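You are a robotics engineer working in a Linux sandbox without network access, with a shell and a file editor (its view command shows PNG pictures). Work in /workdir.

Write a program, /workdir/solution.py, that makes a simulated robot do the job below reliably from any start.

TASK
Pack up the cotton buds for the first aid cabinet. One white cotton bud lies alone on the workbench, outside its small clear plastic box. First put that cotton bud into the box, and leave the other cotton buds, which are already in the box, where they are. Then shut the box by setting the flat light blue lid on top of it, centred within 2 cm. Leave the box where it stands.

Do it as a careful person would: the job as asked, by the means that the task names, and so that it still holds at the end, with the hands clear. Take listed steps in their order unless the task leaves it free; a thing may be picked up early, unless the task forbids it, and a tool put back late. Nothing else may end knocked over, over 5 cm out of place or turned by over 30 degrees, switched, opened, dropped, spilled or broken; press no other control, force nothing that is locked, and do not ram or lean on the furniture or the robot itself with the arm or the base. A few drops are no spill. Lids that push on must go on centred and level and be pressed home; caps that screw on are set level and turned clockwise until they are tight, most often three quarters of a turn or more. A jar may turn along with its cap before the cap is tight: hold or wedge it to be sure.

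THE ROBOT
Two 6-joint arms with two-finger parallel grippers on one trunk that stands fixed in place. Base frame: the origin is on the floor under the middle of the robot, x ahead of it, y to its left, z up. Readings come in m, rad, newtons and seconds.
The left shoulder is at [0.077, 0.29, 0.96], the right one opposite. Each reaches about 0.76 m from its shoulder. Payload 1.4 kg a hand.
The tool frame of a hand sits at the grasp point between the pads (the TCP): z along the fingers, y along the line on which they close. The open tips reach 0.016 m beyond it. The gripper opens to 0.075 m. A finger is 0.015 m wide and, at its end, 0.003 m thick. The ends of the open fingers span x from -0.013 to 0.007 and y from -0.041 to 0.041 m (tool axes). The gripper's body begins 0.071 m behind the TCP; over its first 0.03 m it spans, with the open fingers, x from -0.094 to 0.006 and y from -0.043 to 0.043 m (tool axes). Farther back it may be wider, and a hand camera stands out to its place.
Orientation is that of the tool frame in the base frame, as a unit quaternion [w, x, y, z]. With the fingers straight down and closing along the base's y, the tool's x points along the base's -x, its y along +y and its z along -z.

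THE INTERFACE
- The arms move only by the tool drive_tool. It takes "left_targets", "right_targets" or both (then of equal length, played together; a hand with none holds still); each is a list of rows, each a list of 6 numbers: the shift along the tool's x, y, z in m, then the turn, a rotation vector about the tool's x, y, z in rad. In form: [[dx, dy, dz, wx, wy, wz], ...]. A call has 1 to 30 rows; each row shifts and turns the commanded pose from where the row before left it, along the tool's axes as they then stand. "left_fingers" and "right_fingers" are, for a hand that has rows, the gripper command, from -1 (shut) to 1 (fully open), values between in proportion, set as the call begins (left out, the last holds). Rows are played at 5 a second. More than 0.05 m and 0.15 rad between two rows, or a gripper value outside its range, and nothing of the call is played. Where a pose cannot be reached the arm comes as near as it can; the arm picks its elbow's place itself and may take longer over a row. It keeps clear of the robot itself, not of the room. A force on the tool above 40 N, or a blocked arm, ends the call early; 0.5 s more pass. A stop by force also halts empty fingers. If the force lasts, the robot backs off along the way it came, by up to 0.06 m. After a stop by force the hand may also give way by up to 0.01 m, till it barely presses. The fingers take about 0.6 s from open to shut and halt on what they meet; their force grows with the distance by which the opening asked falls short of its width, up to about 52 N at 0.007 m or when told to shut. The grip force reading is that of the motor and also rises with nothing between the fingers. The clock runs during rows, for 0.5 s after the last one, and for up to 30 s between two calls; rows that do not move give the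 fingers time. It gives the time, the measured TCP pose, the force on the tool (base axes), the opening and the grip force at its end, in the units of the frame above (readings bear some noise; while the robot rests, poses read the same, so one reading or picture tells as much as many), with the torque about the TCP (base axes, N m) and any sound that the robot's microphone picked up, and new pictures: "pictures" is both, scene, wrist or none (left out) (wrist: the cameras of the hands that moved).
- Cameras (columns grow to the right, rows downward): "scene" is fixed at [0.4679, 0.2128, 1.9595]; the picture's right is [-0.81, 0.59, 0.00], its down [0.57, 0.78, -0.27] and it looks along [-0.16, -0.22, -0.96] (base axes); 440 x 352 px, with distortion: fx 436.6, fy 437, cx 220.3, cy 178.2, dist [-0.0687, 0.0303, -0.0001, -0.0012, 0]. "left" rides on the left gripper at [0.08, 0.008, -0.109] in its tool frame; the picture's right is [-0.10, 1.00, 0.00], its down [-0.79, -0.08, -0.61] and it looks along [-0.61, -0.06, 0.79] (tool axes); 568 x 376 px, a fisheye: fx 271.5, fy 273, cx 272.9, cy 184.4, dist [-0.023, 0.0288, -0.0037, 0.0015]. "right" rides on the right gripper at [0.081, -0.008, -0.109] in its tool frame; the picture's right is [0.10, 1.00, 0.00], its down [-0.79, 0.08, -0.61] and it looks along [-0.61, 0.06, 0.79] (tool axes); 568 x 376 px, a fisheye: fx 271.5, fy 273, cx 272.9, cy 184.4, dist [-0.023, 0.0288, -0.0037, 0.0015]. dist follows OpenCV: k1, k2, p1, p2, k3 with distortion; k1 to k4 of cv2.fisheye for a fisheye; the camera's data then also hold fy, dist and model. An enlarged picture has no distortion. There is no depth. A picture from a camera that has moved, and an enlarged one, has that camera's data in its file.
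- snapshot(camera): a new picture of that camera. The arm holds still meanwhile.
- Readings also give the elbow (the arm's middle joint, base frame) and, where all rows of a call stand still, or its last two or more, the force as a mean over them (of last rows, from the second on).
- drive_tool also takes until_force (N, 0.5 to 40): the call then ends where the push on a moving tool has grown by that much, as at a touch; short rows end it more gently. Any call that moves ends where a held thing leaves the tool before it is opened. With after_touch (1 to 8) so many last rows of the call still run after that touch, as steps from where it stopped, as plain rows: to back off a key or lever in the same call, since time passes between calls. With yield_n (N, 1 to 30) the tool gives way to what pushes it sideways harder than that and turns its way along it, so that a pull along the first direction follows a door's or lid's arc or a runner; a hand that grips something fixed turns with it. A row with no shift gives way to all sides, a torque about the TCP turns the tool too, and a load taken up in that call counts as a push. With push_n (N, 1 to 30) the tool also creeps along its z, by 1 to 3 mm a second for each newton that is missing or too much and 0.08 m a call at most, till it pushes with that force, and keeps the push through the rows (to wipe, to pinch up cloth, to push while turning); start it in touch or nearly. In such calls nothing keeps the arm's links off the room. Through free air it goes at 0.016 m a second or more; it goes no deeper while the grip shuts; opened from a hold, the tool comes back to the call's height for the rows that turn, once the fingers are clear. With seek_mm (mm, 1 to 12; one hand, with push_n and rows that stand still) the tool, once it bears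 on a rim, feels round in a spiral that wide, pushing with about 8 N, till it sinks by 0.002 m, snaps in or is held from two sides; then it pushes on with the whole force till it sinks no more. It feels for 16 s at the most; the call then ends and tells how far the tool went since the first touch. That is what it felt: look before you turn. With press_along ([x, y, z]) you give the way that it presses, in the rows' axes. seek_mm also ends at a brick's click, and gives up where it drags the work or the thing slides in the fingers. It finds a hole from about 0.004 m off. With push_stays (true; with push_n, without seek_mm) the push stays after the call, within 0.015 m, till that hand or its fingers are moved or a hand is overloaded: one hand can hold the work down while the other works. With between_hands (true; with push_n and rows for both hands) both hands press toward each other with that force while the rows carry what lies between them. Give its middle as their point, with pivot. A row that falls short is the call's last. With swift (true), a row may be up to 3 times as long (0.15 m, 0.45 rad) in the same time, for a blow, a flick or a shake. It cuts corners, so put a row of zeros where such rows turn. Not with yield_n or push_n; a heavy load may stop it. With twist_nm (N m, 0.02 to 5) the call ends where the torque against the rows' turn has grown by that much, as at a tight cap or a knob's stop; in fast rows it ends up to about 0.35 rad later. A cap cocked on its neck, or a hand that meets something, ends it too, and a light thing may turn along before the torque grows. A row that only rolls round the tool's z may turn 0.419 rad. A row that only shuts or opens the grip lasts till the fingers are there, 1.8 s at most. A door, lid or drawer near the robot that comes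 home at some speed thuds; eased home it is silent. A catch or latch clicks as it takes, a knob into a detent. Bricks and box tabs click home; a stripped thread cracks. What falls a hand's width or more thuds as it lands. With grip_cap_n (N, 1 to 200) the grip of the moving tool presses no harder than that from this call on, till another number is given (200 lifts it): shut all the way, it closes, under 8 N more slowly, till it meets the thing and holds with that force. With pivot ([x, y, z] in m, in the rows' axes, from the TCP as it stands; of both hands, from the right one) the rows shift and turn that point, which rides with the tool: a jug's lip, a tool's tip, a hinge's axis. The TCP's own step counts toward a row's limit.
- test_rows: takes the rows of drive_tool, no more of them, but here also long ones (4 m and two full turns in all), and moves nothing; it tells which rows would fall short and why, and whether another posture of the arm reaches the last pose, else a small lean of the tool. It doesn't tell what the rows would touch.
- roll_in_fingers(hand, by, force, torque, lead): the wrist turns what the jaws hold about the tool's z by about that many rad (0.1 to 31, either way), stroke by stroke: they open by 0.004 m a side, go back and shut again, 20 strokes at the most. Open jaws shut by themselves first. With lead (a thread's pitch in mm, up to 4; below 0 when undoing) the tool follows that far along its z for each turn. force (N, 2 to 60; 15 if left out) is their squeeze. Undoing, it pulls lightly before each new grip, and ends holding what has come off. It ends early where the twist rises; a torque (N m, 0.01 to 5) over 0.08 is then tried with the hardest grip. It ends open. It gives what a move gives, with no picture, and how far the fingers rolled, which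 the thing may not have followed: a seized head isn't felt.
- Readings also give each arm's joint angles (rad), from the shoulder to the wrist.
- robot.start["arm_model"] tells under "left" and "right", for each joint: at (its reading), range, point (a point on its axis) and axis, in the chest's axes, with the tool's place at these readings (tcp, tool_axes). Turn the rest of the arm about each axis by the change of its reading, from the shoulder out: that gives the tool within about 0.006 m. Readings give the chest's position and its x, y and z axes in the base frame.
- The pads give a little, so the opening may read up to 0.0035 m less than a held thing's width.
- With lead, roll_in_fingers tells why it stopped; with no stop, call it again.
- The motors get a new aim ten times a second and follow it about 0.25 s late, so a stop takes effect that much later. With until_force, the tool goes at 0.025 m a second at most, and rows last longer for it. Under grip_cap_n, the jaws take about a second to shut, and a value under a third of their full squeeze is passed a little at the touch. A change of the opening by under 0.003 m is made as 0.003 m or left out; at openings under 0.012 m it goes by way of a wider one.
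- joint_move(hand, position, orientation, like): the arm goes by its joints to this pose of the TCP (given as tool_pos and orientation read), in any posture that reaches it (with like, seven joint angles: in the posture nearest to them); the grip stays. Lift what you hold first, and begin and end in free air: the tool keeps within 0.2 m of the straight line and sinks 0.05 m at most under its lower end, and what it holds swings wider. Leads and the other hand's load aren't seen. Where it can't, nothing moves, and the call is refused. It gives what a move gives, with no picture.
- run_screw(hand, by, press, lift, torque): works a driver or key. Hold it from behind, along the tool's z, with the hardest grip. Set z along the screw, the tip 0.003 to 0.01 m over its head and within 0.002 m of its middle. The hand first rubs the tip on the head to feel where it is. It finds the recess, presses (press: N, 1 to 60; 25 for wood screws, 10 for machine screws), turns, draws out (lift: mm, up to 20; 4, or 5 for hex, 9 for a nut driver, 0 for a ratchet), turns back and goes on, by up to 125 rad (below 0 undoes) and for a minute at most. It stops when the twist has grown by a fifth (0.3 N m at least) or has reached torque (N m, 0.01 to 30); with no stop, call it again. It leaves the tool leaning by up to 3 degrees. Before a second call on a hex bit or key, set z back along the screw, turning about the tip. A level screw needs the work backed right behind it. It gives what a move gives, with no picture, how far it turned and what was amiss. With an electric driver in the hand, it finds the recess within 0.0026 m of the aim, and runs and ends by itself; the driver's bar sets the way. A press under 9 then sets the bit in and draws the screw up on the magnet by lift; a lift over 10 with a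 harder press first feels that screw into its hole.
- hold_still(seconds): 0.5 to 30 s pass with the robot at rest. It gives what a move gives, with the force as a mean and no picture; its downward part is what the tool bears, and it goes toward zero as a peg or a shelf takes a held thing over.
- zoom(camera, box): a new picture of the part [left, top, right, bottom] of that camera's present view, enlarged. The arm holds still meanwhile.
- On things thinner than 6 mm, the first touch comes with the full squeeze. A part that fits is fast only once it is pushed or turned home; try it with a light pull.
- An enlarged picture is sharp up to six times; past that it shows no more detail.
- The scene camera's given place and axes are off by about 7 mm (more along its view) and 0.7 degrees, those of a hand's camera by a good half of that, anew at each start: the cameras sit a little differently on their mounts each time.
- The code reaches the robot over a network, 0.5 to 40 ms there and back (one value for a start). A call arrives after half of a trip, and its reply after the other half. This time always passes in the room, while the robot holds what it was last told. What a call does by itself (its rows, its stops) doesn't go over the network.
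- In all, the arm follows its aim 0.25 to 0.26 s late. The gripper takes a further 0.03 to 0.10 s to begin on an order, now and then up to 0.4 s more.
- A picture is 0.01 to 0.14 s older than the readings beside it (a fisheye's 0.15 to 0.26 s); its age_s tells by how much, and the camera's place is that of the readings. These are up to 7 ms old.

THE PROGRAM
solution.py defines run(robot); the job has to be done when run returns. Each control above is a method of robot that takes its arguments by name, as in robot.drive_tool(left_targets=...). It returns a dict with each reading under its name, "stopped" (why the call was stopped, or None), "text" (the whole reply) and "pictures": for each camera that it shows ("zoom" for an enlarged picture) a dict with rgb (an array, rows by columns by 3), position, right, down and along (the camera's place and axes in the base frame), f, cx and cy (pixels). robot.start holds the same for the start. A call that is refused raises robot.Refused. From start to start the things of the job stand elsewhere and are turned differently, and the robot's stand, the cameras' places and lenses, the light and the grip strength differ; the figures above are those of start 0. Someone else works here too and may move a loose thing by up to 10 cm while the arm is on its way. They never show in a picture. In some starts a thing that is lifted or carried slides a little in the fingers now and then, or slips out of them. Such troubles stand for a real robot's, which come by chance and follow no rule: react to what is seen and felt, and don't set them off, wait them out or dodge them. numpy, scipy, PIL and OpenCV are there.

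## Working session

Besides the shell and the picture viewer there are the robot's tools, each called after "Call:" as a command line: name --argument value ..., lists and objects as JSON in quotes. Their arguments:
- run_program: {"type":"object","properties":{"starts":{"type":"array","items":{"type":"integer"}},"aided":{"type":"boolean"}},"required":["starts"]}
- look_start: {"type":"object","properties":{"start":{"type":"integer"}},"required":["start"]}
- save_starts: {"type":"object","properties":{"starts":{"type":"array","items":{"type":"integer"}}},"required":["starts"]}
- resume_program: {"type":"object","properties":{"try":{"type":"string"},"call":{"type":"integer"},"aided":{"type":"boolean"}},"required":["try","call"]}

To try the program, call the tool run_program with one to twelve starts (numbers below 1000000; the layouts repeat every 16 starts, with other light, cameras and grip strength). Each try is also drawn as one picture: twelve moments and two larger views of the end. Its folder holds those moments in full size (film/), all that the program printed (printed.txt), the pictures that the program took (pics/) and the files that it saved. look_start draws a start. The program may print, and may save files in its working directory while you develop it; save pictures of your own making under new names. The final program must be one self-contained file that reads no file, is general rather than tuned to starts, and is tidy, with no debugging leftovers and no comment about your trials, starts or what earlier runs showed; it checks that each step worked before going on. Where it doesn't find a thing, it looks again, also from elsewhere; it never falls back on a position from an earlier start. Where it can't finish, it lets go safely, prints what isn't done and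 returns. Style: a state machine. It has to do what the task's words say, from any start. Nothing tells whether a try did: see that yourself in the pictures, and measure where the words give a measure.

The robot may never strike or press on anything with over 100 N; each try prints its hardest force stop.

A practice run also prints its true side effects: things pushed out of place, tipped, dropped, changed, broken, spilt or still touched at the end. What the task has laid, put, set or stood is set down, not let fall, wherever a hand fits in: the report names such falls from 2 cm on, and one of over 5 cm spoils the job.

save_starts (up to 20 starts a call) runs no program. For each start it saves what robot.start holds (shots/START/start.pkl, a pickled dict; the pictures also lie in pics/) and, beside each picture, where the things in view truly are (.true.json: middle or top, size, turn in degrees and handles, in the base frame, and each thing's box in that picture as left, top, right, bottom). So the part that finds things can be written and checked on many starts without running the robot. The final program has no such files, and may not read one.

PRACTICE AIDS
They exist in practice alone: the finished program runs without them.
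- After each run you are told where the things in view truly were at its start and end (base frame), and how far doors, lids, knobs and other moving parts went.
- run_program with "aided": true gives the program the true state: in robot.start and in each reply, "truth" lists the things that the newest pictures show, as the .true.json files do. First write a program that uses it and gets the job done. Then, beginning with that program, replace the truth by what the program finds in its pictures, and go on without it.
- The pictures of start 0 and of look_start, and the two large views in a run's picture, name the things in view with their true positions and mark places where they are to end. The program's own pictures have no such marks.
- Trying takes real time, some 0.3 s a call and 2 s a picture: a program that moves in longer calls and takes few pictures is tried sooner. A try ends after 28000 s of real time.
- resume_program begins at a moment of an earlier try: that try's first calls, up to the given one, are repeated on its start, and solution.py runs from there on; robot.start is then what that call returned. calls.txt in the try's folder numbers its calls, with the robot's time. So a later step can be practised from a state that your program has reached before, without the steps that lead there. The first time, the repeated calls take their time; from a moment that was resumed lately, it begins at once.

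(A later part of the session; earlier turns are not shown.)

View /workdir/m_scene.png

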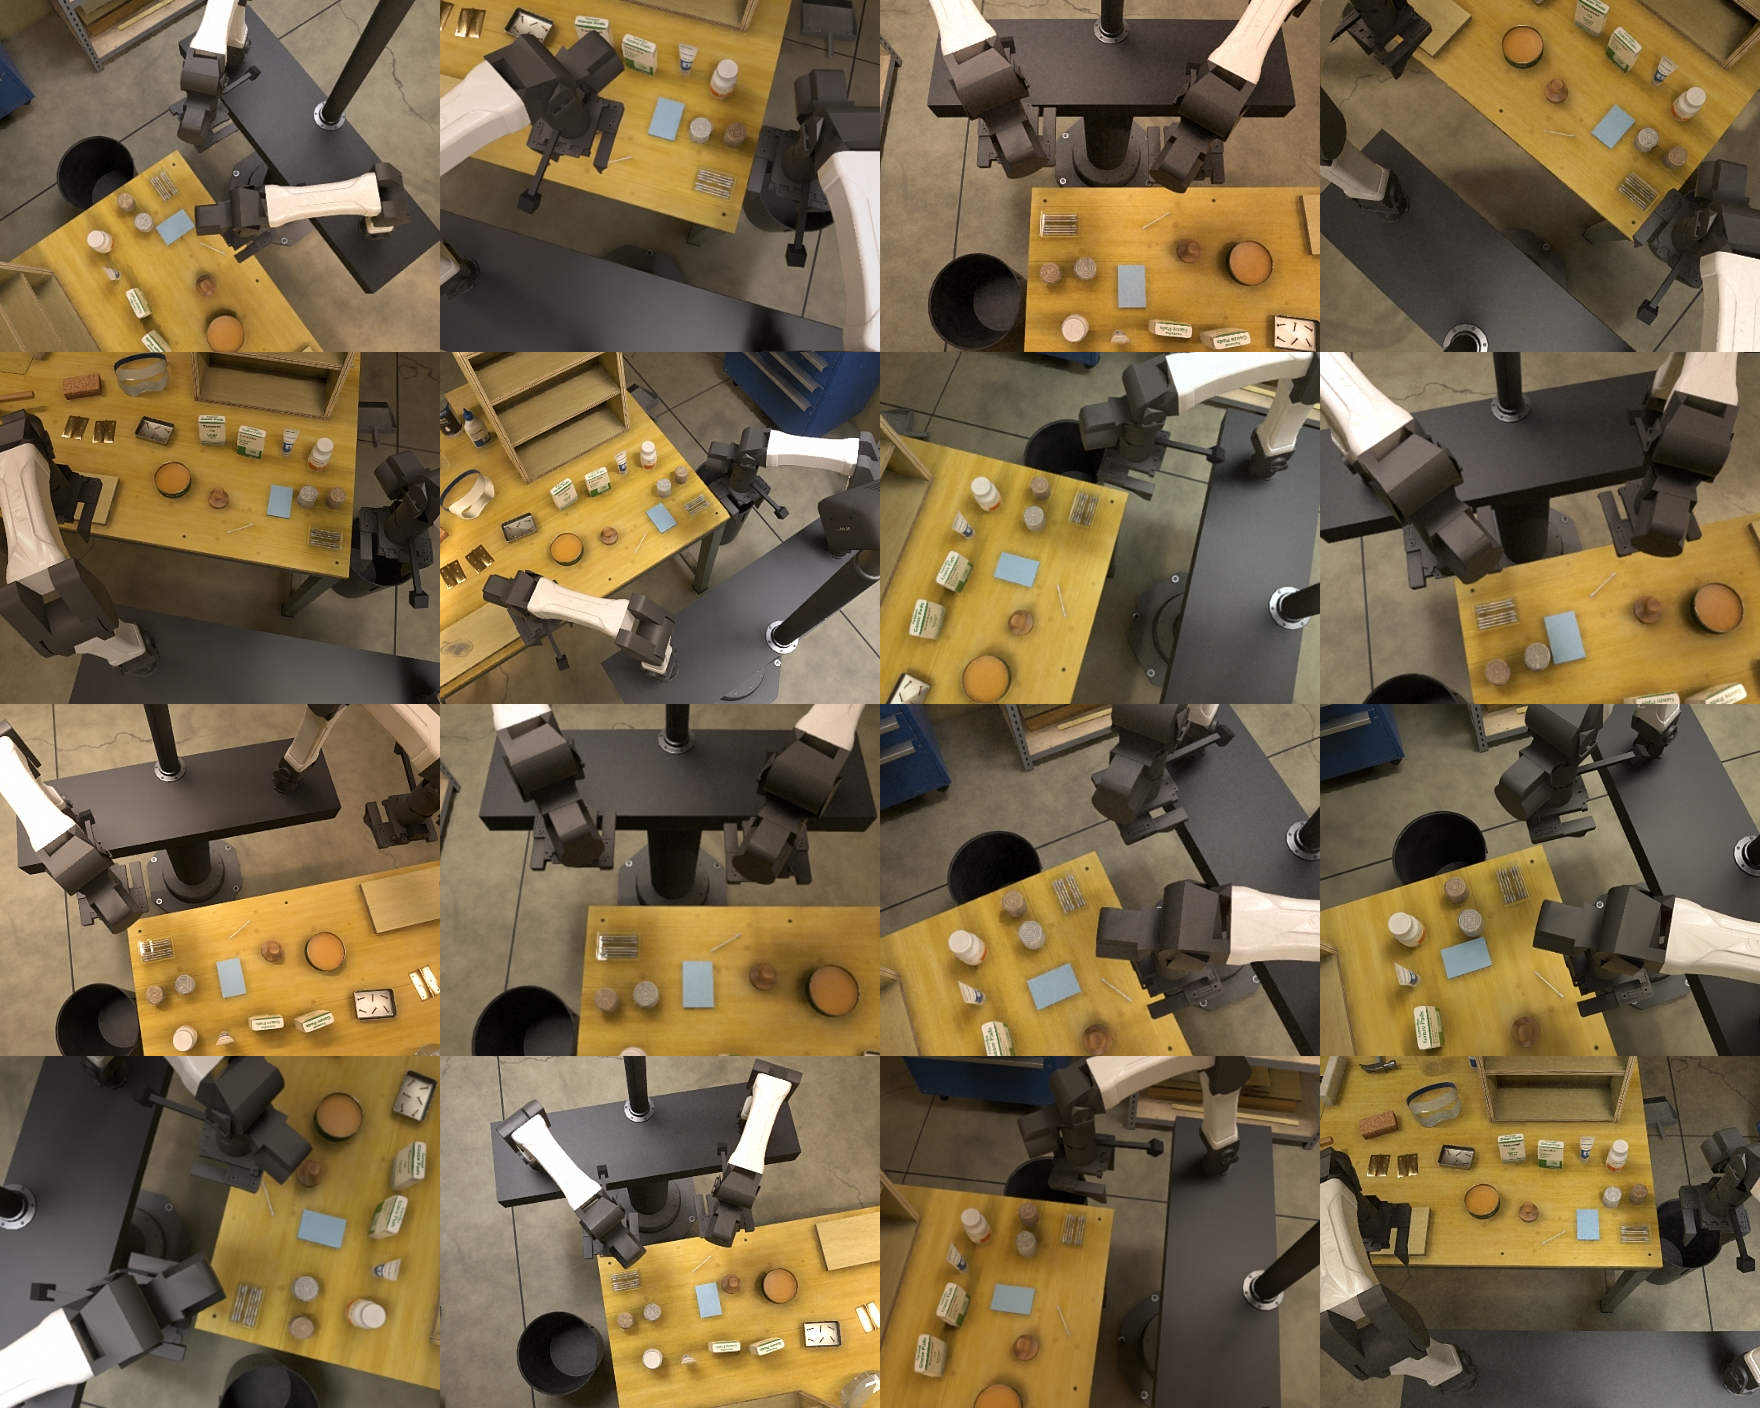

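```bash
cd /workdir; python3 -c "
import cv2,numpy as np
ims=[cv2.imread(f'/workdir/shots/{s}/pics/000_{c}.png') for s in (0,7,11) for c in ('left','right')]
print([i.shape for i in ims])
cv2.imwrite('/workdir/m_wrist.png',np.vstack([np.hstack(ims[r*2:r*2+2]) for r in range(3)]))
import pickle
for s in range(16):
    d=pickle.load(open(f'shots/{s}/start.pkl','rb'))
    print(s,[(c,p['rgb'].shape,p['f'],p['fy'],p['cx'],p['cy'],p['dist'].tolist()) for c,p in d['pictures'].items() if c!='left'])
"; cat shots/7/pics/000_right.true.json
```

```text
[(376, 568, 3), (376, 568, 3), (376, 568, 3), (376, 568, 3), (376, 568, 3), (376, 568, 3)]
0 [('scene', (352, 440, 3), 436.6, 437.0, 220.3, 178.2, [-0.0687, 0.0303, -0.0001, -0.0012, 0.0]), ('right', (376, 568, 3), 271.5, 273.0, 272.9, 184.4, [-0.023, 0.0288, -0.0037, 0.0015])]
1 [('scene', (352, 440, 3), 403.6, 403.9, 220.3, 178.2, [-0.0687, 0.0303, -0.0001, -0.0012, 0.0]), ('right', (376, 568, 3), 271.5, 273.0, 272.9, 184.4, [-0.023, 0.0288, -0.0037, 0.0015])]
2 [('scene', (352, 440, 3), 386.2, 386.5, 220.3, 178.2, [-0.0687, 0.0303, -0.0001, -0.0012, 0.0]), ('right', (376, 568, 3), 271.5, 273.0, 272.9, 184.4, [-0.023, 0.0288, -0.0037, 0.0015])]
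3 [('scene', (352, 440, 3), 413.0, 413.3, 220.3, 178.2, [-0.0687, 0.0303, -0.0001, -0.0012, 0.0]), ('right', (376, 568, 3), 271.5, 273.0, 272.9, 184.4, [-0.023, 0.0288, -0.0037, 0.0015])]
4 [('scene', (352, 440, 3), 371.2, 371.5, 220.3, 178.2, [-0.0687, 0.0303, -0.0001, -0.0012, 0.0]), ('right', (376, 568, 3), 271.5, 273.0, 272.9, 184.4, [-0.023, 0.0288, -0.0037, 0.0015])]
5 [('scene', (352, 440, 3), 436.6, 437.0, 220.3, 178.2, [-0.0687, 0.0303, -0.0001, -0.0012, 0.0]), ('right', (376, 568, 3), 271.5, 273.0, 272.9, 184.4, [-0.023, 0.0288, -0.0037, 0.0015])]
6 [('scene', (352, 440, 3), 436.6, 437.0, 220.3, 178.2, [-0.0687, 0.0303, -0.0001, -0.0012, 0.0]), ('right', (376, 568, 3), 271.5, 273.0, 272.9, 184.4, [-0.023, 0.0288, -0.0037, 0.0015])]
7 [('scene', (352, 440, 3), 413.1, 413.5, 220.3, 178.2, [-0.0687, 0.0303, -0.0001, -0.0012, 0.0]), ('right', (376, 568, 3), 271.5, 273.0, 272.9, 184.4, [-0.023, 0.0288, -0.0037, 0.0015])]
8 [('scene', (352, 440, 3), 362.2, 362.5, 220.3, 178.2, [-0.0687, 0.0303, -0.0001, -0.0012, 0.0]), ('right', (376, 568, 3), 271.5, 273.0, 272.9, 184.4, [-0.023, 0.0288, -0.0037, 0.0015])]
9 [('scene', (352, 440, 3), 408.0, 408.4, 220.3, 178.2, [-0.0687, 0.0303, -0.0001, -0.0012, 0.0]), ('right', (376, 568, 3), 271.5, 273.0, 272.9, 184.4, [-0.023, 0.0288, -0.0037, 0.0015])]
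10 [('scene', (352, 440, 3), 436.6, 437.0, 220.3, 178.2, [-0.0687, 0.0303, -0.0001, -0.0012, 0.0]), ('right', (376, 568, 3), 271.5, 273.0, 272.9, 184.4, [-0.023, 0.0288, -0.0037, 0.0015])]
11 [('scene', (352, 440, 3), 436.6, 437.0, 220.3, 178.2, [-0.0687, 0.0303, -0.0001, -0.0012, 0.0]), ('right', (376, 568, 3), 271.5, 273.0, 272.9, 184.4, [-0.023, 0.0288, -0.0037, 0.0015])]
12 [('scene', (352, 440, 3), 436.6, 437.0, 220.3, 178.2, [-0.0687, 0.0303, -0.0001, -0.0012, 0.0]), ('right', (376, 568, 3), 271.5, 273.0, 272.9, 184.4, [-0.023, 0.0288, -0.0037, 0.0015])]
13 [('scene', (352, 440, 3), 436.6, 437.0, 220.3, 178.2, [-0.0687, 0.0303, -0.0001, -0.0012, 0.0]), ('right', (376, 568, 3), 271.5, 273.0, 272.9, 184.4, [-0.023, 0.0288, -0.0037, 0.0015])]
14 [('scene', (352, 440, 3), 436.6, 437.0, 220.3, 178.2, [-0.0687, 0.0303, -0.0001, -0.0012, 0.0]), ('right', (376, 568, 3), 271.5, 273.0, 272.9, 184.4, [-0.023, 0.0288, -0.0037, 0.0015])]
15 [('scene', (352, 440, 3), 360.1, 360.4, 220.3, 178.2, [-0.0687, 0.0303, -0.0001, -0.0012, 0.0]), ('right', (376, 568, 3), 271.5, 273.0, 272.9, 184.4, [-0.023, 0.0288, -0.0037, 0.0015])]
{"time_s": 0.0, "things": [{"name": "cotton bud", "centre": [0.37, 0.1, 0.782], "size": [0.074, 0.004, 0.005], "yaw": -60.0, "tilt": 0, "foot_top_z": [0.78, 0.785], "box": [406, 133, 449, 156]}, {"name": "cotton bud box", "centre": [0.38, -0.12, 0.791], "size": [0.086, 0.056, 0.022], "yaw": -90.0, "tilt": 0, "foot_top_z": [0.78, 0.802], "box": [254, 114, 325, 163]}, {"name": "cotton bud box lid", "centre": [0.453, -0.001, 0.784], "size": [0.09, 0.06, 0.008], "yaw": 0.0, "tilt": 0, "foot_top_z": [0.78, 0.787], "box": [332, 156, 383, 205]}, {"name": "cotton bud", "centre": [0.359, -0.12, 0.784], "size": [0.074, 0.004, 0.005], "yaw": -90.0, "tilt": 0, "foot_top_z":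 [0.782, 0.787], "box": [260, 119, 317, 126]}, {"name": "cotton bud", "centre": [0.365, -0.122, 0.784], "size": [0.074, 0.004, 0.005], "yaw": -90.0, "tilt": 0, "foot_top_z": [0.782, 0.787], "box": [259, 122, 316, 130]}, {"name": "cotton bud", "centre": [0.371, -0.118, 0.784], "size": [0.074, 0.004, 0.005], "yaw": -90.0, "tilt": 0, "foot_top_z": [0.782, 0.787], "box": [261, 126, 317, 134]}, {"name": "cotton bud", "centre": [0.383, -0.121, 0.784], "size": [0.074, 0.004, 0.005], "yaw": -90.0, "tilt": 0, "foot_top_z": [0.782, 0.787], "box": [259, 135, 313, 141]}, {"name": "cotton bud", "centre": [0.389, -0.118, 0.784], "size": [0.074, 0.004, 0.005], "yaw": -90.0, "tilt": 0, "foot_top_z": [0.782, 0.787], "box": [260, 138, 315, 145]}, {"name": "cotton bud", "centre": [0.395, -0.122, 0.784], "size": [0.074, 0.004, 0.005], "yaw": -90.0, "tilt": 0, "foot_top_z": [0.782, 0.787], "box": [258, 142, 311, 149]}, {"name": "cotton bud", "centre": [0.401, -0.119, 0.784], "size": [0.074, 0.004, 0.005], "yaw": -90.0, "tilt": 0, "foot_top_z": [0.782, 0.787], "box": [259, 146, 312, 152]}, {"name": "wax applicator", "centre": [0.44, 0.17, 0.807], "size": [0.056, 0.056, 0.054], "yaw": -90.0, "tilt": 0, "foot_top_z": [0.78, 0.834], "box": [429, 170, 462, 209]}, {"name": "bandage roll", "centre": [0.49, -0.135, 0.805], "corners": [[0.511, -0.131, 0.823], [0.483, -0.116, 0.79], [0.471, -0.142, 0.79], [0.497, -0.154, 0.802]], "top_z": 0.83, "box": [255, 186, 283, 227]}, {"name": "bandage roll", "centre": [0.48, -0.06, 0.805], "corners": [[0.502, -0.069, 0.802], [0.488, -0.039, 0.821], [0.459, -0.052, 0.79], [0.472, -0.081, 0.79]], "top_z": 0.83, "box": [302, 182, 336, 225]}, {"name": "wax tin", "centre": [0.47, 0.3, 0.797], "size": [0.096, 0.096, 0.034], "yaw": -90.0, "tilt": 0, "foot_top_z": [0.78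, 0.814], "box": [461, 179, 507, 227]}, {"name": "box of gauze pads", "centre": [0.6, 0.11, 0.832], "size": [0.072, 0.026, 0.105], "yaw": -96.0, "tilt": 0, "foot_top_z": [0.78, 0.885]}, {"name": "lid", "centre": [0.6, -0.08, 0.87], "size": [0.044, 0.044, 0.018], "yaw": -90.0, "tilt": 0, "foot_top_z": [0.861, 0.879], "box": [284, 270, 310, 291]}]}
```

View /workdir/m_wrist.png

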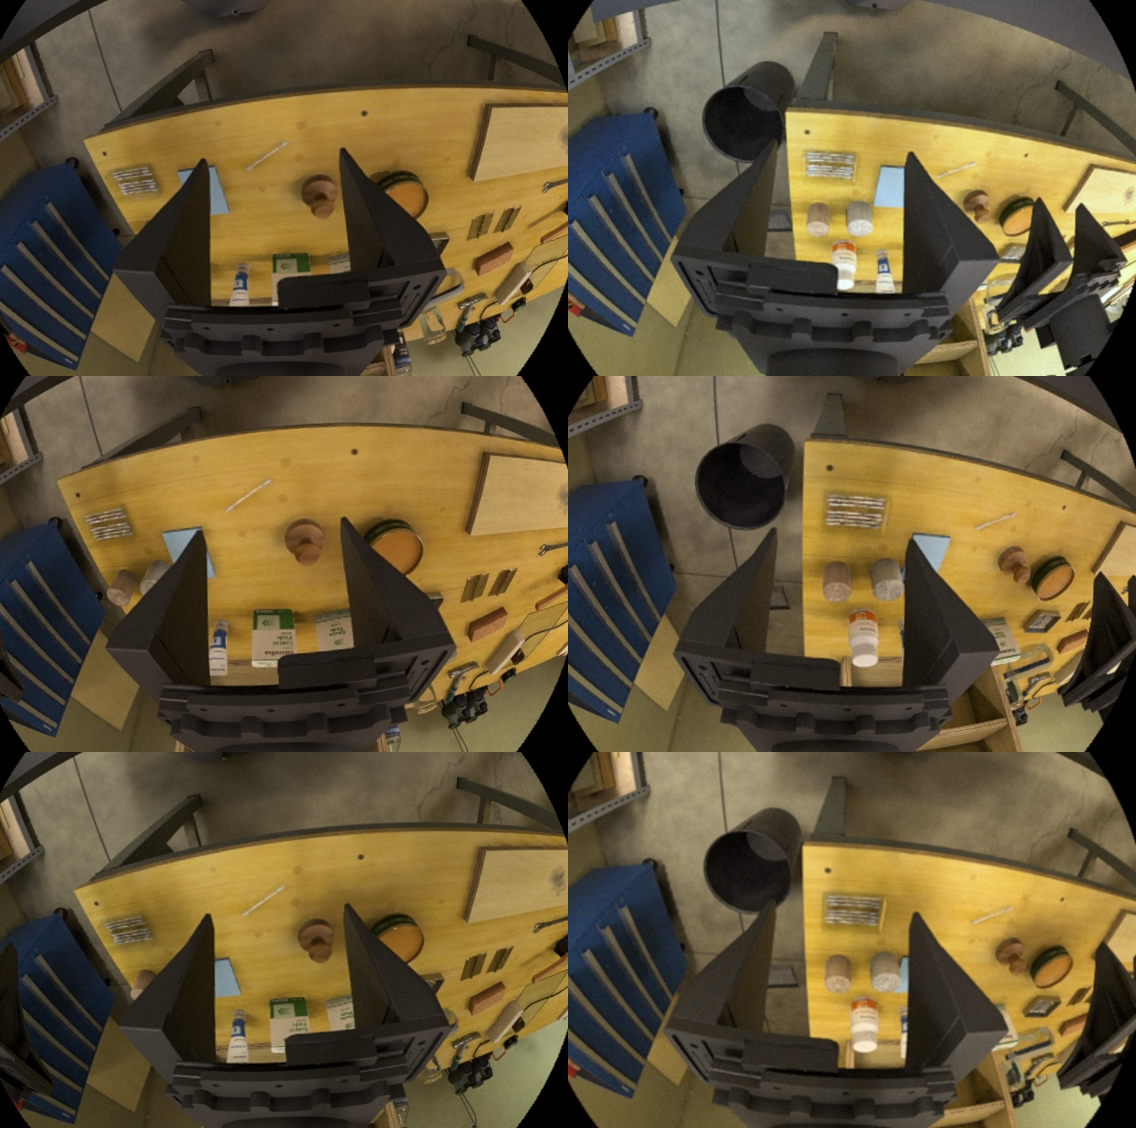

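```bash
mkdir -p /workdir/dev; cd /workdir; cat > dev/probe_base.py <<'EOF'
import numpy as np, pickle, cv2, os, time
from scipy.spatial.transform import Rotation as Rot
np.set_printoptions(precision=4, suppress=True, linewidth=160)
LOG=[]
def quat_R(q): return Rot.from_quat([q[1],q[2],q[3],q[0]]).as_matrix()
def tool_R(psi,pitch):
    R0=np.diag([-1.,1,-1])
    return Rot.from_euler('z',psi,degrees=True).as_matrix()@Rot.from_euler('y',-pitch,degrees=True).as_matrix()@R0
class Arm:
    def __init__(s,robot,side):
        s.r=robot;s.side=side
        s.p=np.array(robot.start[side+'_tool_pos']);s.R=quat_R(robot.start[side+'_orientation'])
        s.last=robot.start
    def go(s,p,R,step=0.03,ang=0.12,tag='',settle=2,**kw):
        p=np.array(p,float)
        rv=Rot.from_matrix(s.R.T@R).as_rotvec()
        n=int(max(1,np.ceil(np.linalg.norm(p-s.p)/step),np.ceil(np.linalg.norm(rv)/ang)))
        rows=[];Rc=s.R.copy();d=(p-s.p)/n
        for i in range(n):
            rows.append([float(x) for x in list(Rc.T@d)+list(rv/n)])
            Rc=Rc@Rot.from_rotvec(rv/n).as_matrix()
        rows+=[[0.]*6]*settle
        while rows:
            k=dict(kw);k[s.side+'_targets']=rows[:30];rows=rows[30:]
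            r=s.r.drive_tool(**k)
        s.p=p;s.R=R;s.last=r
        Rm=quat_R(r[s.side+'_orientation'])
        print(tag,'t',r['time'],'cmd',p,'err mm',1000*(np.array(r[s.side+'_tool_pos'])-p),'rot err deg',np.degrees(Rot.from_matrix(Rm@R.T).as_rotvec()),'F',r[s.side+'_wrist_force'],'w',r[s.side+'_grip_width'],'q',r[s.side+'_joint angles'],r['stopped'])
        log(tag,r)
        return r
def log(tag,r):
    LOG.append((tag,r)); return r
def save(): pickle.dump(LOG,open('log.pkl','wb'))
def project(pic,P):
    d=np.atleast_2d(P)-pic['position']
    c=np.stack([d@pic['right'],d@pic['down'],d@pic['along']],-1)
    if pic.get('model')=='fisheye':
        r=np.hypot(c[:,0],c[:,1]);th=np.arctan2(r,c[:,2]);k=pic['dist']
        td=th*(1+k[0]*th**2+k[1]*th**4+k[2]*th**6+k[3]*th**8)
        x=c[:,0]/r*td;y=c[:,1]/r*td
    else:
        x=c[:,0]/c[:,2];y=c[:,1]/c[:,2]
    return np.stack([pic['f']*x+pic['cx'],pic.get('fy',pic['f'])*y+pic['cy']],-1)
def truth(r,name):
    return [t for t in (r['truth'] if isinstance(r['truth'],list) else r['truth']['things']) if t['name']==name]
EOF
cat dev/probe_base.py > solution.py; cat >> solution.py <<'EOF'
def run(robot):
    print(os.getcwd(), os.listdir('.'))
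    st=robot.start; log('start',st)
    print(st['truth'])
    L=Arm(robot,'left');Rr=Arm(robot,'right')
    box=np.array(truth(st,'cotton bud box')[0]['centre']);lid=np.array(truth(st,'cotton bud box lid')[0]['centre'])
    bud=np.array(max(truth(st,'cotton bud'),key=lambda t:np.linalg.norm(np.array(t['centre'])-box))['centre'])
    r=Rr.go([0.25,-0.45,1.03],tool_R(0,0),tag='parkR');print(r['text'])
    L.go([0.25,0.42,1.03],tool_R(0,0),tag='parkL')
    sc=st['pictures']['scene']
    for n,P,w in (('box',box,37),('lid',lid,37),('bud',bud,37),('all',(box+bud+lid)/3,100)):
        u=project(sc,P)[0]
        r=log('z'+n,robot.zoom(camera='scene',box=[int(u[0]-w),int(u[1]-w*.8),int(u[0]+w),int(u[1]+w*.8)]))
        print(r['text'],{k:(v if k!='rgb' else v.shape) for k,v in r['pictures']['zoom'].items()})
    for n,P,psi in (('bud',bud,-60),('lid',lid,0),('box',box,-90)):
        for pitch in (10,25):
            L.go([P[0],P[1],0.95],tool_R(psi,pitch),tag=n+'hi',pictures='wrist',left_fingers=1 if n=='lid' else -0.3)
            L.go([P[0],P[1],0.87],tool_R(psi,pitch),tag=n+'lo',pictures='wrist')
        r=log('zw'+n,robot.zoom(camera='left',box=[180,80,370,206]))
        print(r['text'],{k:(v if k!='rgb' else v.shape) for k,v in r['pictures']['zoom'].items()})
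        L.go([P[0],P[1],0.95],tool_R(psi,pitch),tag=n+'up')
    save()
EOF
```

```text
(no output)
```

Call:
run_program --starts '[0]' --aided true

```text
start 0: the program ran to its end; ended at 33 s after 24 calls; force stops 0; side effects: none; picture: runs/002_start0/film.png
truly, at the start (base frame, m): cotton bud middle [0.42, 0.1, 0.782], turned -60.0 degrees; cotton bud box middle [0.43, -0.12, 0.791], turned -90.0 degrees; cotton bud box lid middle [0.469, -0.006, 0.784], turned 0.0 degrees; wax applicator middle [0.49, 0.17, 0.807], turned -90.0 degrees; cotton bud middle [0.409, -0.12, 0.784], turned -90.0 degrees; cotton bud middle [0.415, -0.122, 0.784], turned -90.0 degrees; cotton bud middle [0.421, -0.118, 0.784], turned -90.0 degrees; cotton bud middle [0.433, -0.121, 0.784], turned -90.0 degrees; cotton bud middle [0.439, -0.118, 0.784], turned -90.0 degrees; cotton bud middle [0.445, -0.122, 0.784], turned -90.0 degrees; cotton bud middle [0.451, -0.119, 0.784], turned -90.0 degrees; wax tin middle [0.52, 0.3, 0.797], turned -90.0 degrees; bandage roll middle [0.53, -0.06, 0.805]; bandage roll middle [0.54, -0.135, 0.805]; box of gauze pads middle [0.65, 0.11, 0.832], turned -96.0 degrees; box of gauze pads middle [0.67, 0.22, 0.832], turned -82.0 degrees
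truly, at the end (base frame, m): cotton bud middle [0.42, 0.1, 0.782], turned -60.0 degrees; cotton bud box middle [0.43, -0.12, 0.791], turned -90.0 degrees; cotton bud box lid middle [0.469, -0.006, 0.784], turned 0.0 degrees; cotton bud middle [0.421, -0.118, 0.784], turned -90.0 degrees; cotton bud middle [0.409, -0.12, 0.784], turned -90.0 degrees; cotton bud middle [0.415, -0.122, 0.784], turned -90.0 degrees; cotton bud middle [0.439, -0.118, 0.784], turned -90.0 degrees; cotton bud middle [0.433, -0.121, 0.784], turned -90.0 degrees; cotton bud middle [0.445, -0.122, 0.784], turned -90.0 degrees; cotton bud middle [0.451, -0.119, 0.784], turned -90.0 degrees; bandage roll middle [0.53, -0.06, 0.805]; bandage roll middle [0.54, -0.135, 0.805]; lid middle [0.65, -0.08, 0.87], turned -90.0 degrees; pill bottle middle [0.65, -0.08, 0.828], turned -90.0 degrees; wax applicator middle [0.49, 0.17, 0.807], turned -90.0 degrees; antiseptic tube middle [0.67, 0.01, 0.836], turned -90.0 degrees
 0.342, 0.0, 1.576, 0.864, 1.34, -0.529] None
lidhi t 18.4 cmd [ 0.469 -0.006  0.95 ] err mm [-5.9 16.8  0.5] rot err deg [-2.3512 -3.4843 -9.9987] F [-4.3, 3.2, -0.1] w 0.0751 q [0.609, 1.058, 0.0, 0.323, 1.529, 1.639, 0.428] None
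lidlo t 19.9 cmd [ 0.469 -0.006  0.87 ] err mm [-7.2 17.6 -4.5] rot err deg [ -1.1975  -1.6344 -10.0104] F [4.8, -4.4, 0.4] w 0.0751 q [0.609, 0.949, 0.0, 0.878, 1.119, 1.639, 0.429] None
lidhi t 21.5 cmd [ 0.469 -0.006  0.95 ] err mm [-9.1 20.2 -5.7] rot err deg [-1.4363 -1.8123 -9.9558] F [2.1, -1.6, 0.2] w 0.0751 q [0.648, 0.625, 0.0, 1.162, 0.922, 1.761, 0.436] None
lidlo t 23.0 cmd [ 0.469 -0.006  0.87 ] err mm [-4.2 16.1  4.9] rot err deg [ -2.2447  -2.8695 -10.0153] F [-0.1, -0.3, 0.7] w 0.0751 q [0.648, 0.661, 0.0, 1.389, 0.634, 1.761, 0.438] None
2.70 times; it has an f, cx and cy of its own {'position': array([0.3453, 0.0424, 0.9331]), 'right': array([0.2587, 0.9659, 0.0132]), 'down': array([ 0.3925, -0.1175,  0.9123]), 'along': array([ 0.8827, -0.2309, -0.4094]), 'f': 733.6, 'cx': 276.8, 'cy': 408.8, 'age_s': 0.182, 'rgb': (568, 568, 3)}
lidup t 24.6 cmd [ 0.469 -0.006  0.95 ] err mm [-10.5  20.8  -8. ] rot err deg [-1.4366 -1.7007 -9.9581] F [0.5, 1.1, -2.6] w 0.0751 q [0.648, 0.62, 0.0, 1.183, 0.909, 1.761, 0.436] None
boxhi t 27.3 cmd [ 0.43 -0.12  0.95] err mm [-14.1  54.4   3.3] rot err deg [-5.4504 -5.5464 12.1543] F [1.5, -1.0, -0.5] w 0.0261 q [0.82, 1.072, 0.0, 0.29, 1.497, 1.501, -0.538] None
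boxlo t 28.9 cmd [ 0.43 -0.12  0.87] err mm [-8.3 49.5 -4.3] rot err deg [-4.5345 -4.8348 11.8378] F [4.9, -4.2, 0.7] w 0.0261 q [0.819, 0.981, 0.0, 0.824, 1.073, 1.501, -0.543] None
boxhi t 30.4 cmd [ 0.43 -0.12  0.95] err mm [-15.6  55.   -5.4] rot err deg [-4.2423 -4.3317 11.6099] F [3.8, -4.5, 1.0] w 0.0261 q [0.77, 0.651, 0.0, 1.134, 0.885, 1.34, -0.557] None
boxlo t 31.9 cmd [ 0.43 -0.12  0.87] err mm [-7.2 45.7  7.9] rot err deg [-5.3243 -5.0966 11.5265] F [-0.2, 0.3, 1.2] w 0.0261 q [0.771, 0.712, 0.0, 1.307, 0.627, 1.34, -0.555] None
2.70 times; it has an f, cx and cy of its own {'position': array([0.4   , 0.0497, 0.9313]), 'right': array([0.9845, 0.1202, 0.1276]), 'down': array([-0.0719, -0.3872,  0.9192]), 'along': array([ 0.1598, -0.9141, -0.3726]), 'f': 733.6, 'cx': 276.8, 'cy': 408.8, 'age_s': 0.189, 'rgb': (568, 568, 3)}
boxup t 33.5 cmd [ 0.43 -0.12  0.95] err mm [-14.8  53.   -7.9] rot err deg [-4.4778 -4.4087 11.6212] F [-0.6, -0.1, -1.9] w 0.0261 q [0.771, 0.656, 0.0, 1.138, 0.871, 1.34, -0.557] None
```

```bash
cd /workdir/runs/002_start0; ls . pics film; cut -c1-330 printed.txt; cat calls.txt | cut -c1-250
```

```text
.:
calls.txt
film
film.png
log.pkl
pics
printed.txt
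solution.py

film:
00_0s.png
01_6s.png
02_6s.png
03_12s.png
04_12s.png
05_18s.png
06_18s.png
07_25s.png
08_25s.png
09_30s.png
10_30s.png
11_33s.png

pics:
000_left.json
000_left.png
000_right.json
000_right.png
000_scene.json
000_scene.png
004_zoom.json
004_zoom.png
005_zoom.json
005_zoom.png
006_zoom.json
006_zoom.png
007_zoom.json
007_zoom.png
008_left.json
008_left.png
009_left.json
009_left.png
011_left.json
011_left.png
012_left.json
012_left.png
013_zoom.json
013_zoom.png
015_left.json
015_left.png
017_left.json
017_left.png
018_left.json
018_left.png
019_left.json
019_left.png
020_zoom.json
020_zoom.png
023_left.json
023_left.png
024_left.json
024_left.png
025_left.json
025_left.png
027_left.json
027_left.png
028_zoom.json
028_zoom.png
/workdir/runs/002_start0 ['.link', 'solution.py', 'printed.txt', 'pics']
[{'name': 'cotton bud', 'centre': [0.42, 0.1, 0.782], 'size': [0.074, 0.004, 0.005], 'yaw': -60.0, 'tilt': 0, 'foot_top_z': [0.78, 0.785]}, {'name': 'cotton bud box', 'centre': [0.43, -0.12, 0.791], 'size': [0.086, 0.056, 0.022], 'yaw': -90.0, 'tilt': 0, 'foot_top_z': [0.78, 0.802]}, {'name': 'cotton bud box lid', 'centre': [0.4
parkR t 3.3 cmd [ 0.25 -0.45  1.03] err mm [-1.7 -0.4 -0.1] rot err deg [-0.573   0.2292 -0.2292] F [-1.9, 2.5, -3.0] w 0.0751 q [-0.567, 0.031, 0.0, 1.595, 1.511, 1.583, -0.565] None
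time: 3.3
left_tool_pos: [0.3082, 0.1255, 0.9928]
left_orientation: [0.001, 0.002, 1.0, -0.004]
left_wrist_force: [0.7, 0.0, 0.9]
left_mean force: [0.21, 0.26, -0.34]
left_moment: [-0.05, -0.01, -0.02]
left_grip_width: 0.0751
left_grip_force: 0.0
left_joint angles: [0.536, 0.258, 0.0, 1.482, 1.396, 1.564, 0.531]
left_elbow: [0.1351, 0.255, 1.215]
right_tool_pos: [0.2483, -0.4504, 1.0299]
right_orientation: [-0.002, 0.002, 1.0, -0.005]
right_wrist_force: [-1.9, 2.5, -3.0]
right_mean force: [-2.95, 2.19, -2.4]
right_moment: [-0.04, 0.03, -0.03]
right_grip_width: 0.0751
right_grip_force: 0.1
right_joint angles: [-0.567, 0.031, 0.0, 1.595, 1.511, 1.583, -0.565]
right_elbow: [0.084, -0.3151, 1.224]
right joints allow a turn about the tool's z of: [2.793, -1.396]
chest position: [-0.0, -0.0, 0.9601]
chest axes: [[1.0, 0.0, 0.0], [0.0, 1.0, 0.0], [0.0, 0.0, 1.0]]
parkL t 6.5 cmd [0.25 0.42 1.03] err mm [-1.4 -0.6  0.4] rot err deg [ 0.3438 -0.1146  0.1146] F [-2.4, -1.5, -2.7] w 0.0751 q [-0.471, -0.028, 0.0, 1.651, 1.513, 1.574, -0.471] None
5.92 times; it has an f, cx and cy of its own {'position': array([0.4679, 0.2128, 1.9595]), 'right': array([-0.8076,  0.5898,  0.    ]), 'down': array([ 0.5683,  0.7782, -0.2674]), 'along': array([-0.1577, -0.2159, -0.9636]), 'f': 2586.8, 'cx': 578.2, 'cy': 108.3, 'age_s': 0.038, 'rgb': (351, 440, 3)}
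5.91 times; it has an f, cx and cy of its own {'position': array([0.4679, 0.2128, 1.9595]), 'right': array([-0.8076,  0.5898,  0.    ]), 'down': array([ 0.5683,  0.7782, -0.2674]), 'along': array([-0.1577, -0.2159, -0.9636]), 'f': 2581.8, 'cx': 506.5, 'cy': -140.6, 'age_s': 0.034, 'rgb': (351, 440, 3)}
5.91 times; it has an f, cx and cy of its own {'position': array([0.4679, 0.2128, 1.9595]), 'right': array([-0.8076,  0.5898,  0.    ]), 'down': array([ 0.5683,  0.7782, -0.2674]), 'along': array([-0.1577, -0.2159, -0.9636]), 'f': 2578.2, 'cx': 286.9, 'cy': -264.5, 'age_s': 0.021, 'rgb': (351, 440, 3)}
2.17 times; it has an f, cx and cy of its own {'position': array([0.4679, 0.2128, 1.9595]), 'right': array([-0.8076,  0.5898,  0.    ]), 'down': array([ 0.5683,  0.7782, -0.2674]), 'along': array([-0.1577, -0.2159, -0.9636]), 'f': 948.2, 'cx': 308.5, 'cy': 74.6, 'age_s': 0.018, 'rgb': (351, 440, 3)}
budhi t 10.1 cmd [0.42 0.1  0.95] err mm [-2.6  2.8  3.6] rot err deg [-0.1802 -0.3223  0.812 ] F [-4.9, 2.4, -1.2] w 0.0264 q [0.522, 0.541, 0.0, 1.223, 1.218, 1.485, -0.508] None
budlo t 11.6 cmd [0.42 0.1  0.87] err mm [-0.1  2.   7.3] rot err deg [-0.3961 -0.7361  0.5769] F [1.0, 0.3, 1.1] w 0.0264 q [0.52, 0.574, 0.0, 1.477, 0.923, 1.485, -0.51] None
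budhi t 13.2 cmd [0.42 0.1  0.95] err mm [-2.2 -1.2 -2.5] rot err deg [0.2638 0.4647 0.1449] F [4.1, -2.0, 1.3] w 0.0264 q [0.471, 0.342, 0.0, 1.557, 0.878, 1.34, -0.529] None
budlo t 14.7 cmd [0.42 0.1  0.87] err mm [ 0.1 -1.7  6. ] rot err deg [-0.1767 -0.4723  0.3189] F [0.7, -0.8, 2.4] w 0.0264 q [0.471, 0.396, 0.0, 1.778, 0.583, 1.34, -0.529] None
2.70 times; it has an f, cx and cy of its own {'position': array([0.3659, 0.2064, 0.9404]), 'right': array([0.9045, 0.4239, 0.0465]), 'down': array([ 0.1552, -0.4288,  0.89  ]), 'along': array([ 0.3972, -0.7977, -0.4536]), 'f': 733.6, 'cx': 276.8, 'cy': 408.8, 'age_s': 0.177, 'rgb': (568, 568, 3)}
budup t 16.3 cmd [0.42 0.1  0.95] err mm [-2.8  0.5 -7.2] rot err deg [0.4636 0.6365 0.2945] F [-2.1, -0.6, -1.5] w 0.0264 q [0.469, 0.342, 0.0, 1.576, 0.864, 1.34, -0.529] None
lidhi t 18.4 cmd [ 0.469 -0.006  0.95 ] err mm [-5.9 16.8  0.5] rot err deg [-2.3512 -3.4843 -9.9987] F [-4.3, 3.2, -0.1] w 0.0751 q [0.609, 1.058, 0.0, 0.323, 1.529, 1.639, 0.428] None
lidlo t 19.9 cmd [ 0.469 -0.006  0.87 ] err mm [-7.2 17.6 -4.5] rot err deg [ -1.1975  -1.6344 -10.0104] F [4.8, -4.4, 0.4] w 0.0751 q [0.609, 0.949, 0.0, 0.878, 1.119, 1.639, 0.429] None
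lidhi t 21.5 cmd [ 0.469 -0.006  0.95 ] err mm [-9.1 20.2 -5.7] rot err deg [-1.4363 -1.8123 -9.9558] F [2.1, -1.6, 0.2] w 0.0751 q [0.648, 0.625, 0.0, 1.162, 0.922, 1.761, 0.436] None
lidlo t 23.0 cmd [ 0.469 -0.006  0.87 ] err mm [-4.2 16.1  4.9] rot err deg [ -2.2447  -2.8695 -10.0153] F [-0.1, -0.3, 0.7] w 0.0751 q [0.648, 0.661, 0.0, 1.389, 0.634, 1.761, 0.438] None
2.70 times; it has an f, cx and cy of its own {'position': array([0.3453, 0.0424, 0.9331]), 'right': array([0.2587, 0.9659, 0.0132]), 'down': array([ 0.3925, -0.1175,  0.9123]), 'along': array([ 0.8827, -0.2309, -0.4094]), 'f': 733.6, 'cx': 276.8, 'cy': 408.8, 'age_s': 0.182, 'rgb': (568, 568, 3)}
lidup t 24.6 cmd [ 0.469 -0.006  0.95 ] err mm [-10.5  20.8  -8. ] rot err deg [-1.4366 -1.7007 -9.9581] F [0.5, 1.1, -2.6] w 0.0751 q [0.648, 0.62, 0.0, 1.183, 0.909, 1.761, 0.436] None
boxhi t 27.3 cmd [ 0.43 -0.12  0.95] err mm [-14.1  54.4   3.3] rot err deg [-5.4504 -5.5464 12.1543] F [1.5, -1.0, -0.5] w 0.0261 q [0.82, 1.072, 0.0, 0.29, 1.497, 1.501, -0.538] None
boxlo t 28.9 cmd [ 0.43 -0.12  0.87] err mm [-8.3 49.5 -4.3] rot err deg [-4.5345 -4.8348 11.8378] F [4.9, -4.2, 0.7] w 0.0261 q [0.819, 0.981, 0.0, 0.824, 1.073, 1.501, -0.543] None
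boxhi t 30.4 cmd [ 0.43 -0.12  0.95] err mm [-15.6  55.   -5.4] rot err deg [-4.2423 -4.3317 11.6099] F [3.8, -4.5, 1.0] w 0.0261 q [0.77, 0.651, 0.0, 1.134, 0.885, 1.34, -0.557] None
boxlo t 31.9 cmd [ 0.43 -0.12  0.87] err mm [-7.2 45.7  7.9] rot err deg [-5.3243 -5.0966 11.5265] F [-0.2, 0.3, 1.2] w 0.0261 q [0.771, 0.712, 0.0, 1.307, 0.627, 1.34, -0.555] None
2.70 times; it has an f, cx and cy of its own {'position': array([0.4   , 0.0497, 0.9313]), 'right': array([0.9845, 0.1202, 0.1276]), 'down': array([-0.0719, -0.3872,  0.9192]), 'along': array([ 0.1598, -0.9141, -0.3726]), 'f': 733.6, 'cx': 276.8, 'cy': 408.8, 'age_s': 0.189, 'rgb': (568, 568, 3)}
boxup t 33.5 cmd [ 0.43 -0.12  0.95] err mm [-14.8  53.   -7.9] rot err deg [-4.4778 -4.4087 11.6212] F [-0.6, -0.1, -1.9] w 0.0261 q [0.771, 0.656, 0.0, 1.138, 0.871, 1.34, -0.557] None
1 3.3 s drive_tool
2 6.5 s drive_tool
3 6.5 s zoom
4 6.5 s zoom
5 6.5 s zoom
6 6.6 s zoom
7 10.1 s drive_tool
8 11.6 s drive_tool
9 13.2 s drive_tool
10 14.7 s drive_tool
11 14.7 s zoom
12 16.3 s drive_tool
13 18.4 s drive_tool
14 19.9 s drive_tool
15 21.5 s drive_tool
16 23.0 s drive_tool
17 23.0 s zoom
18 24.6 s drive_tool
19 27.3 s drive_tool
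20 28.9 s drive_tool
21 30.4 s drive_tool
22 31.9 s drive_tool
23 31.9 s zoom
24 33.5 s drive_tool
```

View /workdir/runs/002_start0/film.png

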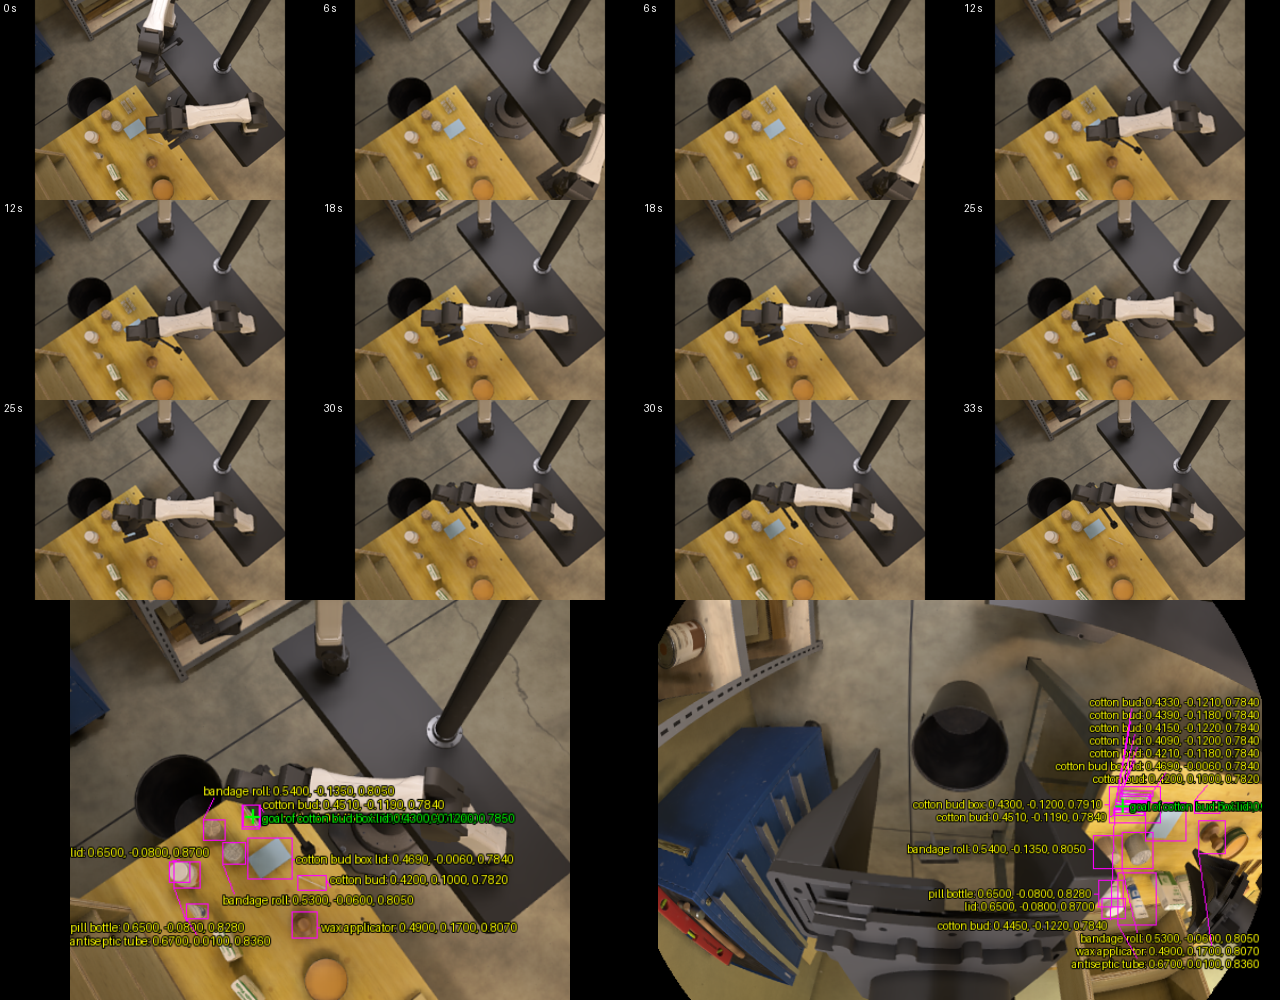

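```bash
cd /workdir; cat > dev/mont.py <<'EOF'
import sys,cv2,numpy as np
def mont(ims,cols,out,scale=1.0,labels=None):
    ims=[cv2.imread(i) if isinstance(i,str) else i for i in ims]
    ims=[cv2.cvtColor(i,cv2.COLOR_GRAY2BGR) if i.ndim==2 else i for i in ims]
    if scale!=1: ims=[cv2.resize(i,None,fx=scale,fy=scale,interpolation=cv2.INTER_CUBIC if scale>1 else cv2.INTER_AREA) for i in ims]
    h=max(i.shape[0] for i in ims);w=max(i.shape[1] for i in ims)
    rows=(len(ims)+cols-1)//cols
    M=np.zeros((rows*h,cols*w,3),np.uint8)
    for k,i in enumerate(ims):
        y,x=(k//cols)*h,(k%cols)*w
        M[y:y+i.shape[0],x:x+i.shape[1]]=i
        if labels: cv2.putText(M,str(labels[k]),(x+4,y+14),0,0.45,(0,0,255),1)
    cv2.imwrite(out,M)
if __name__=='__main__':
    mont(sys.argv[4:],int(sys.argv[2]),sys.argv[1],float(sys.argv[3]),[s.split('/')[-1][:-4] for s in sys.argv[4:]])
EOF
P=runs/002_start0/pics; python3 dev/mont.py v1.png 2 1.5 $P/00[4567]_zoom.png;  python3 dev/mont.py v2.png 3 1 $P/{008,009,012,017,019,025}_left.png; python3 dev/mont.py v3.png 3 1 $P/{013,020,028}_zoom.png
```

```text
(no output)
```

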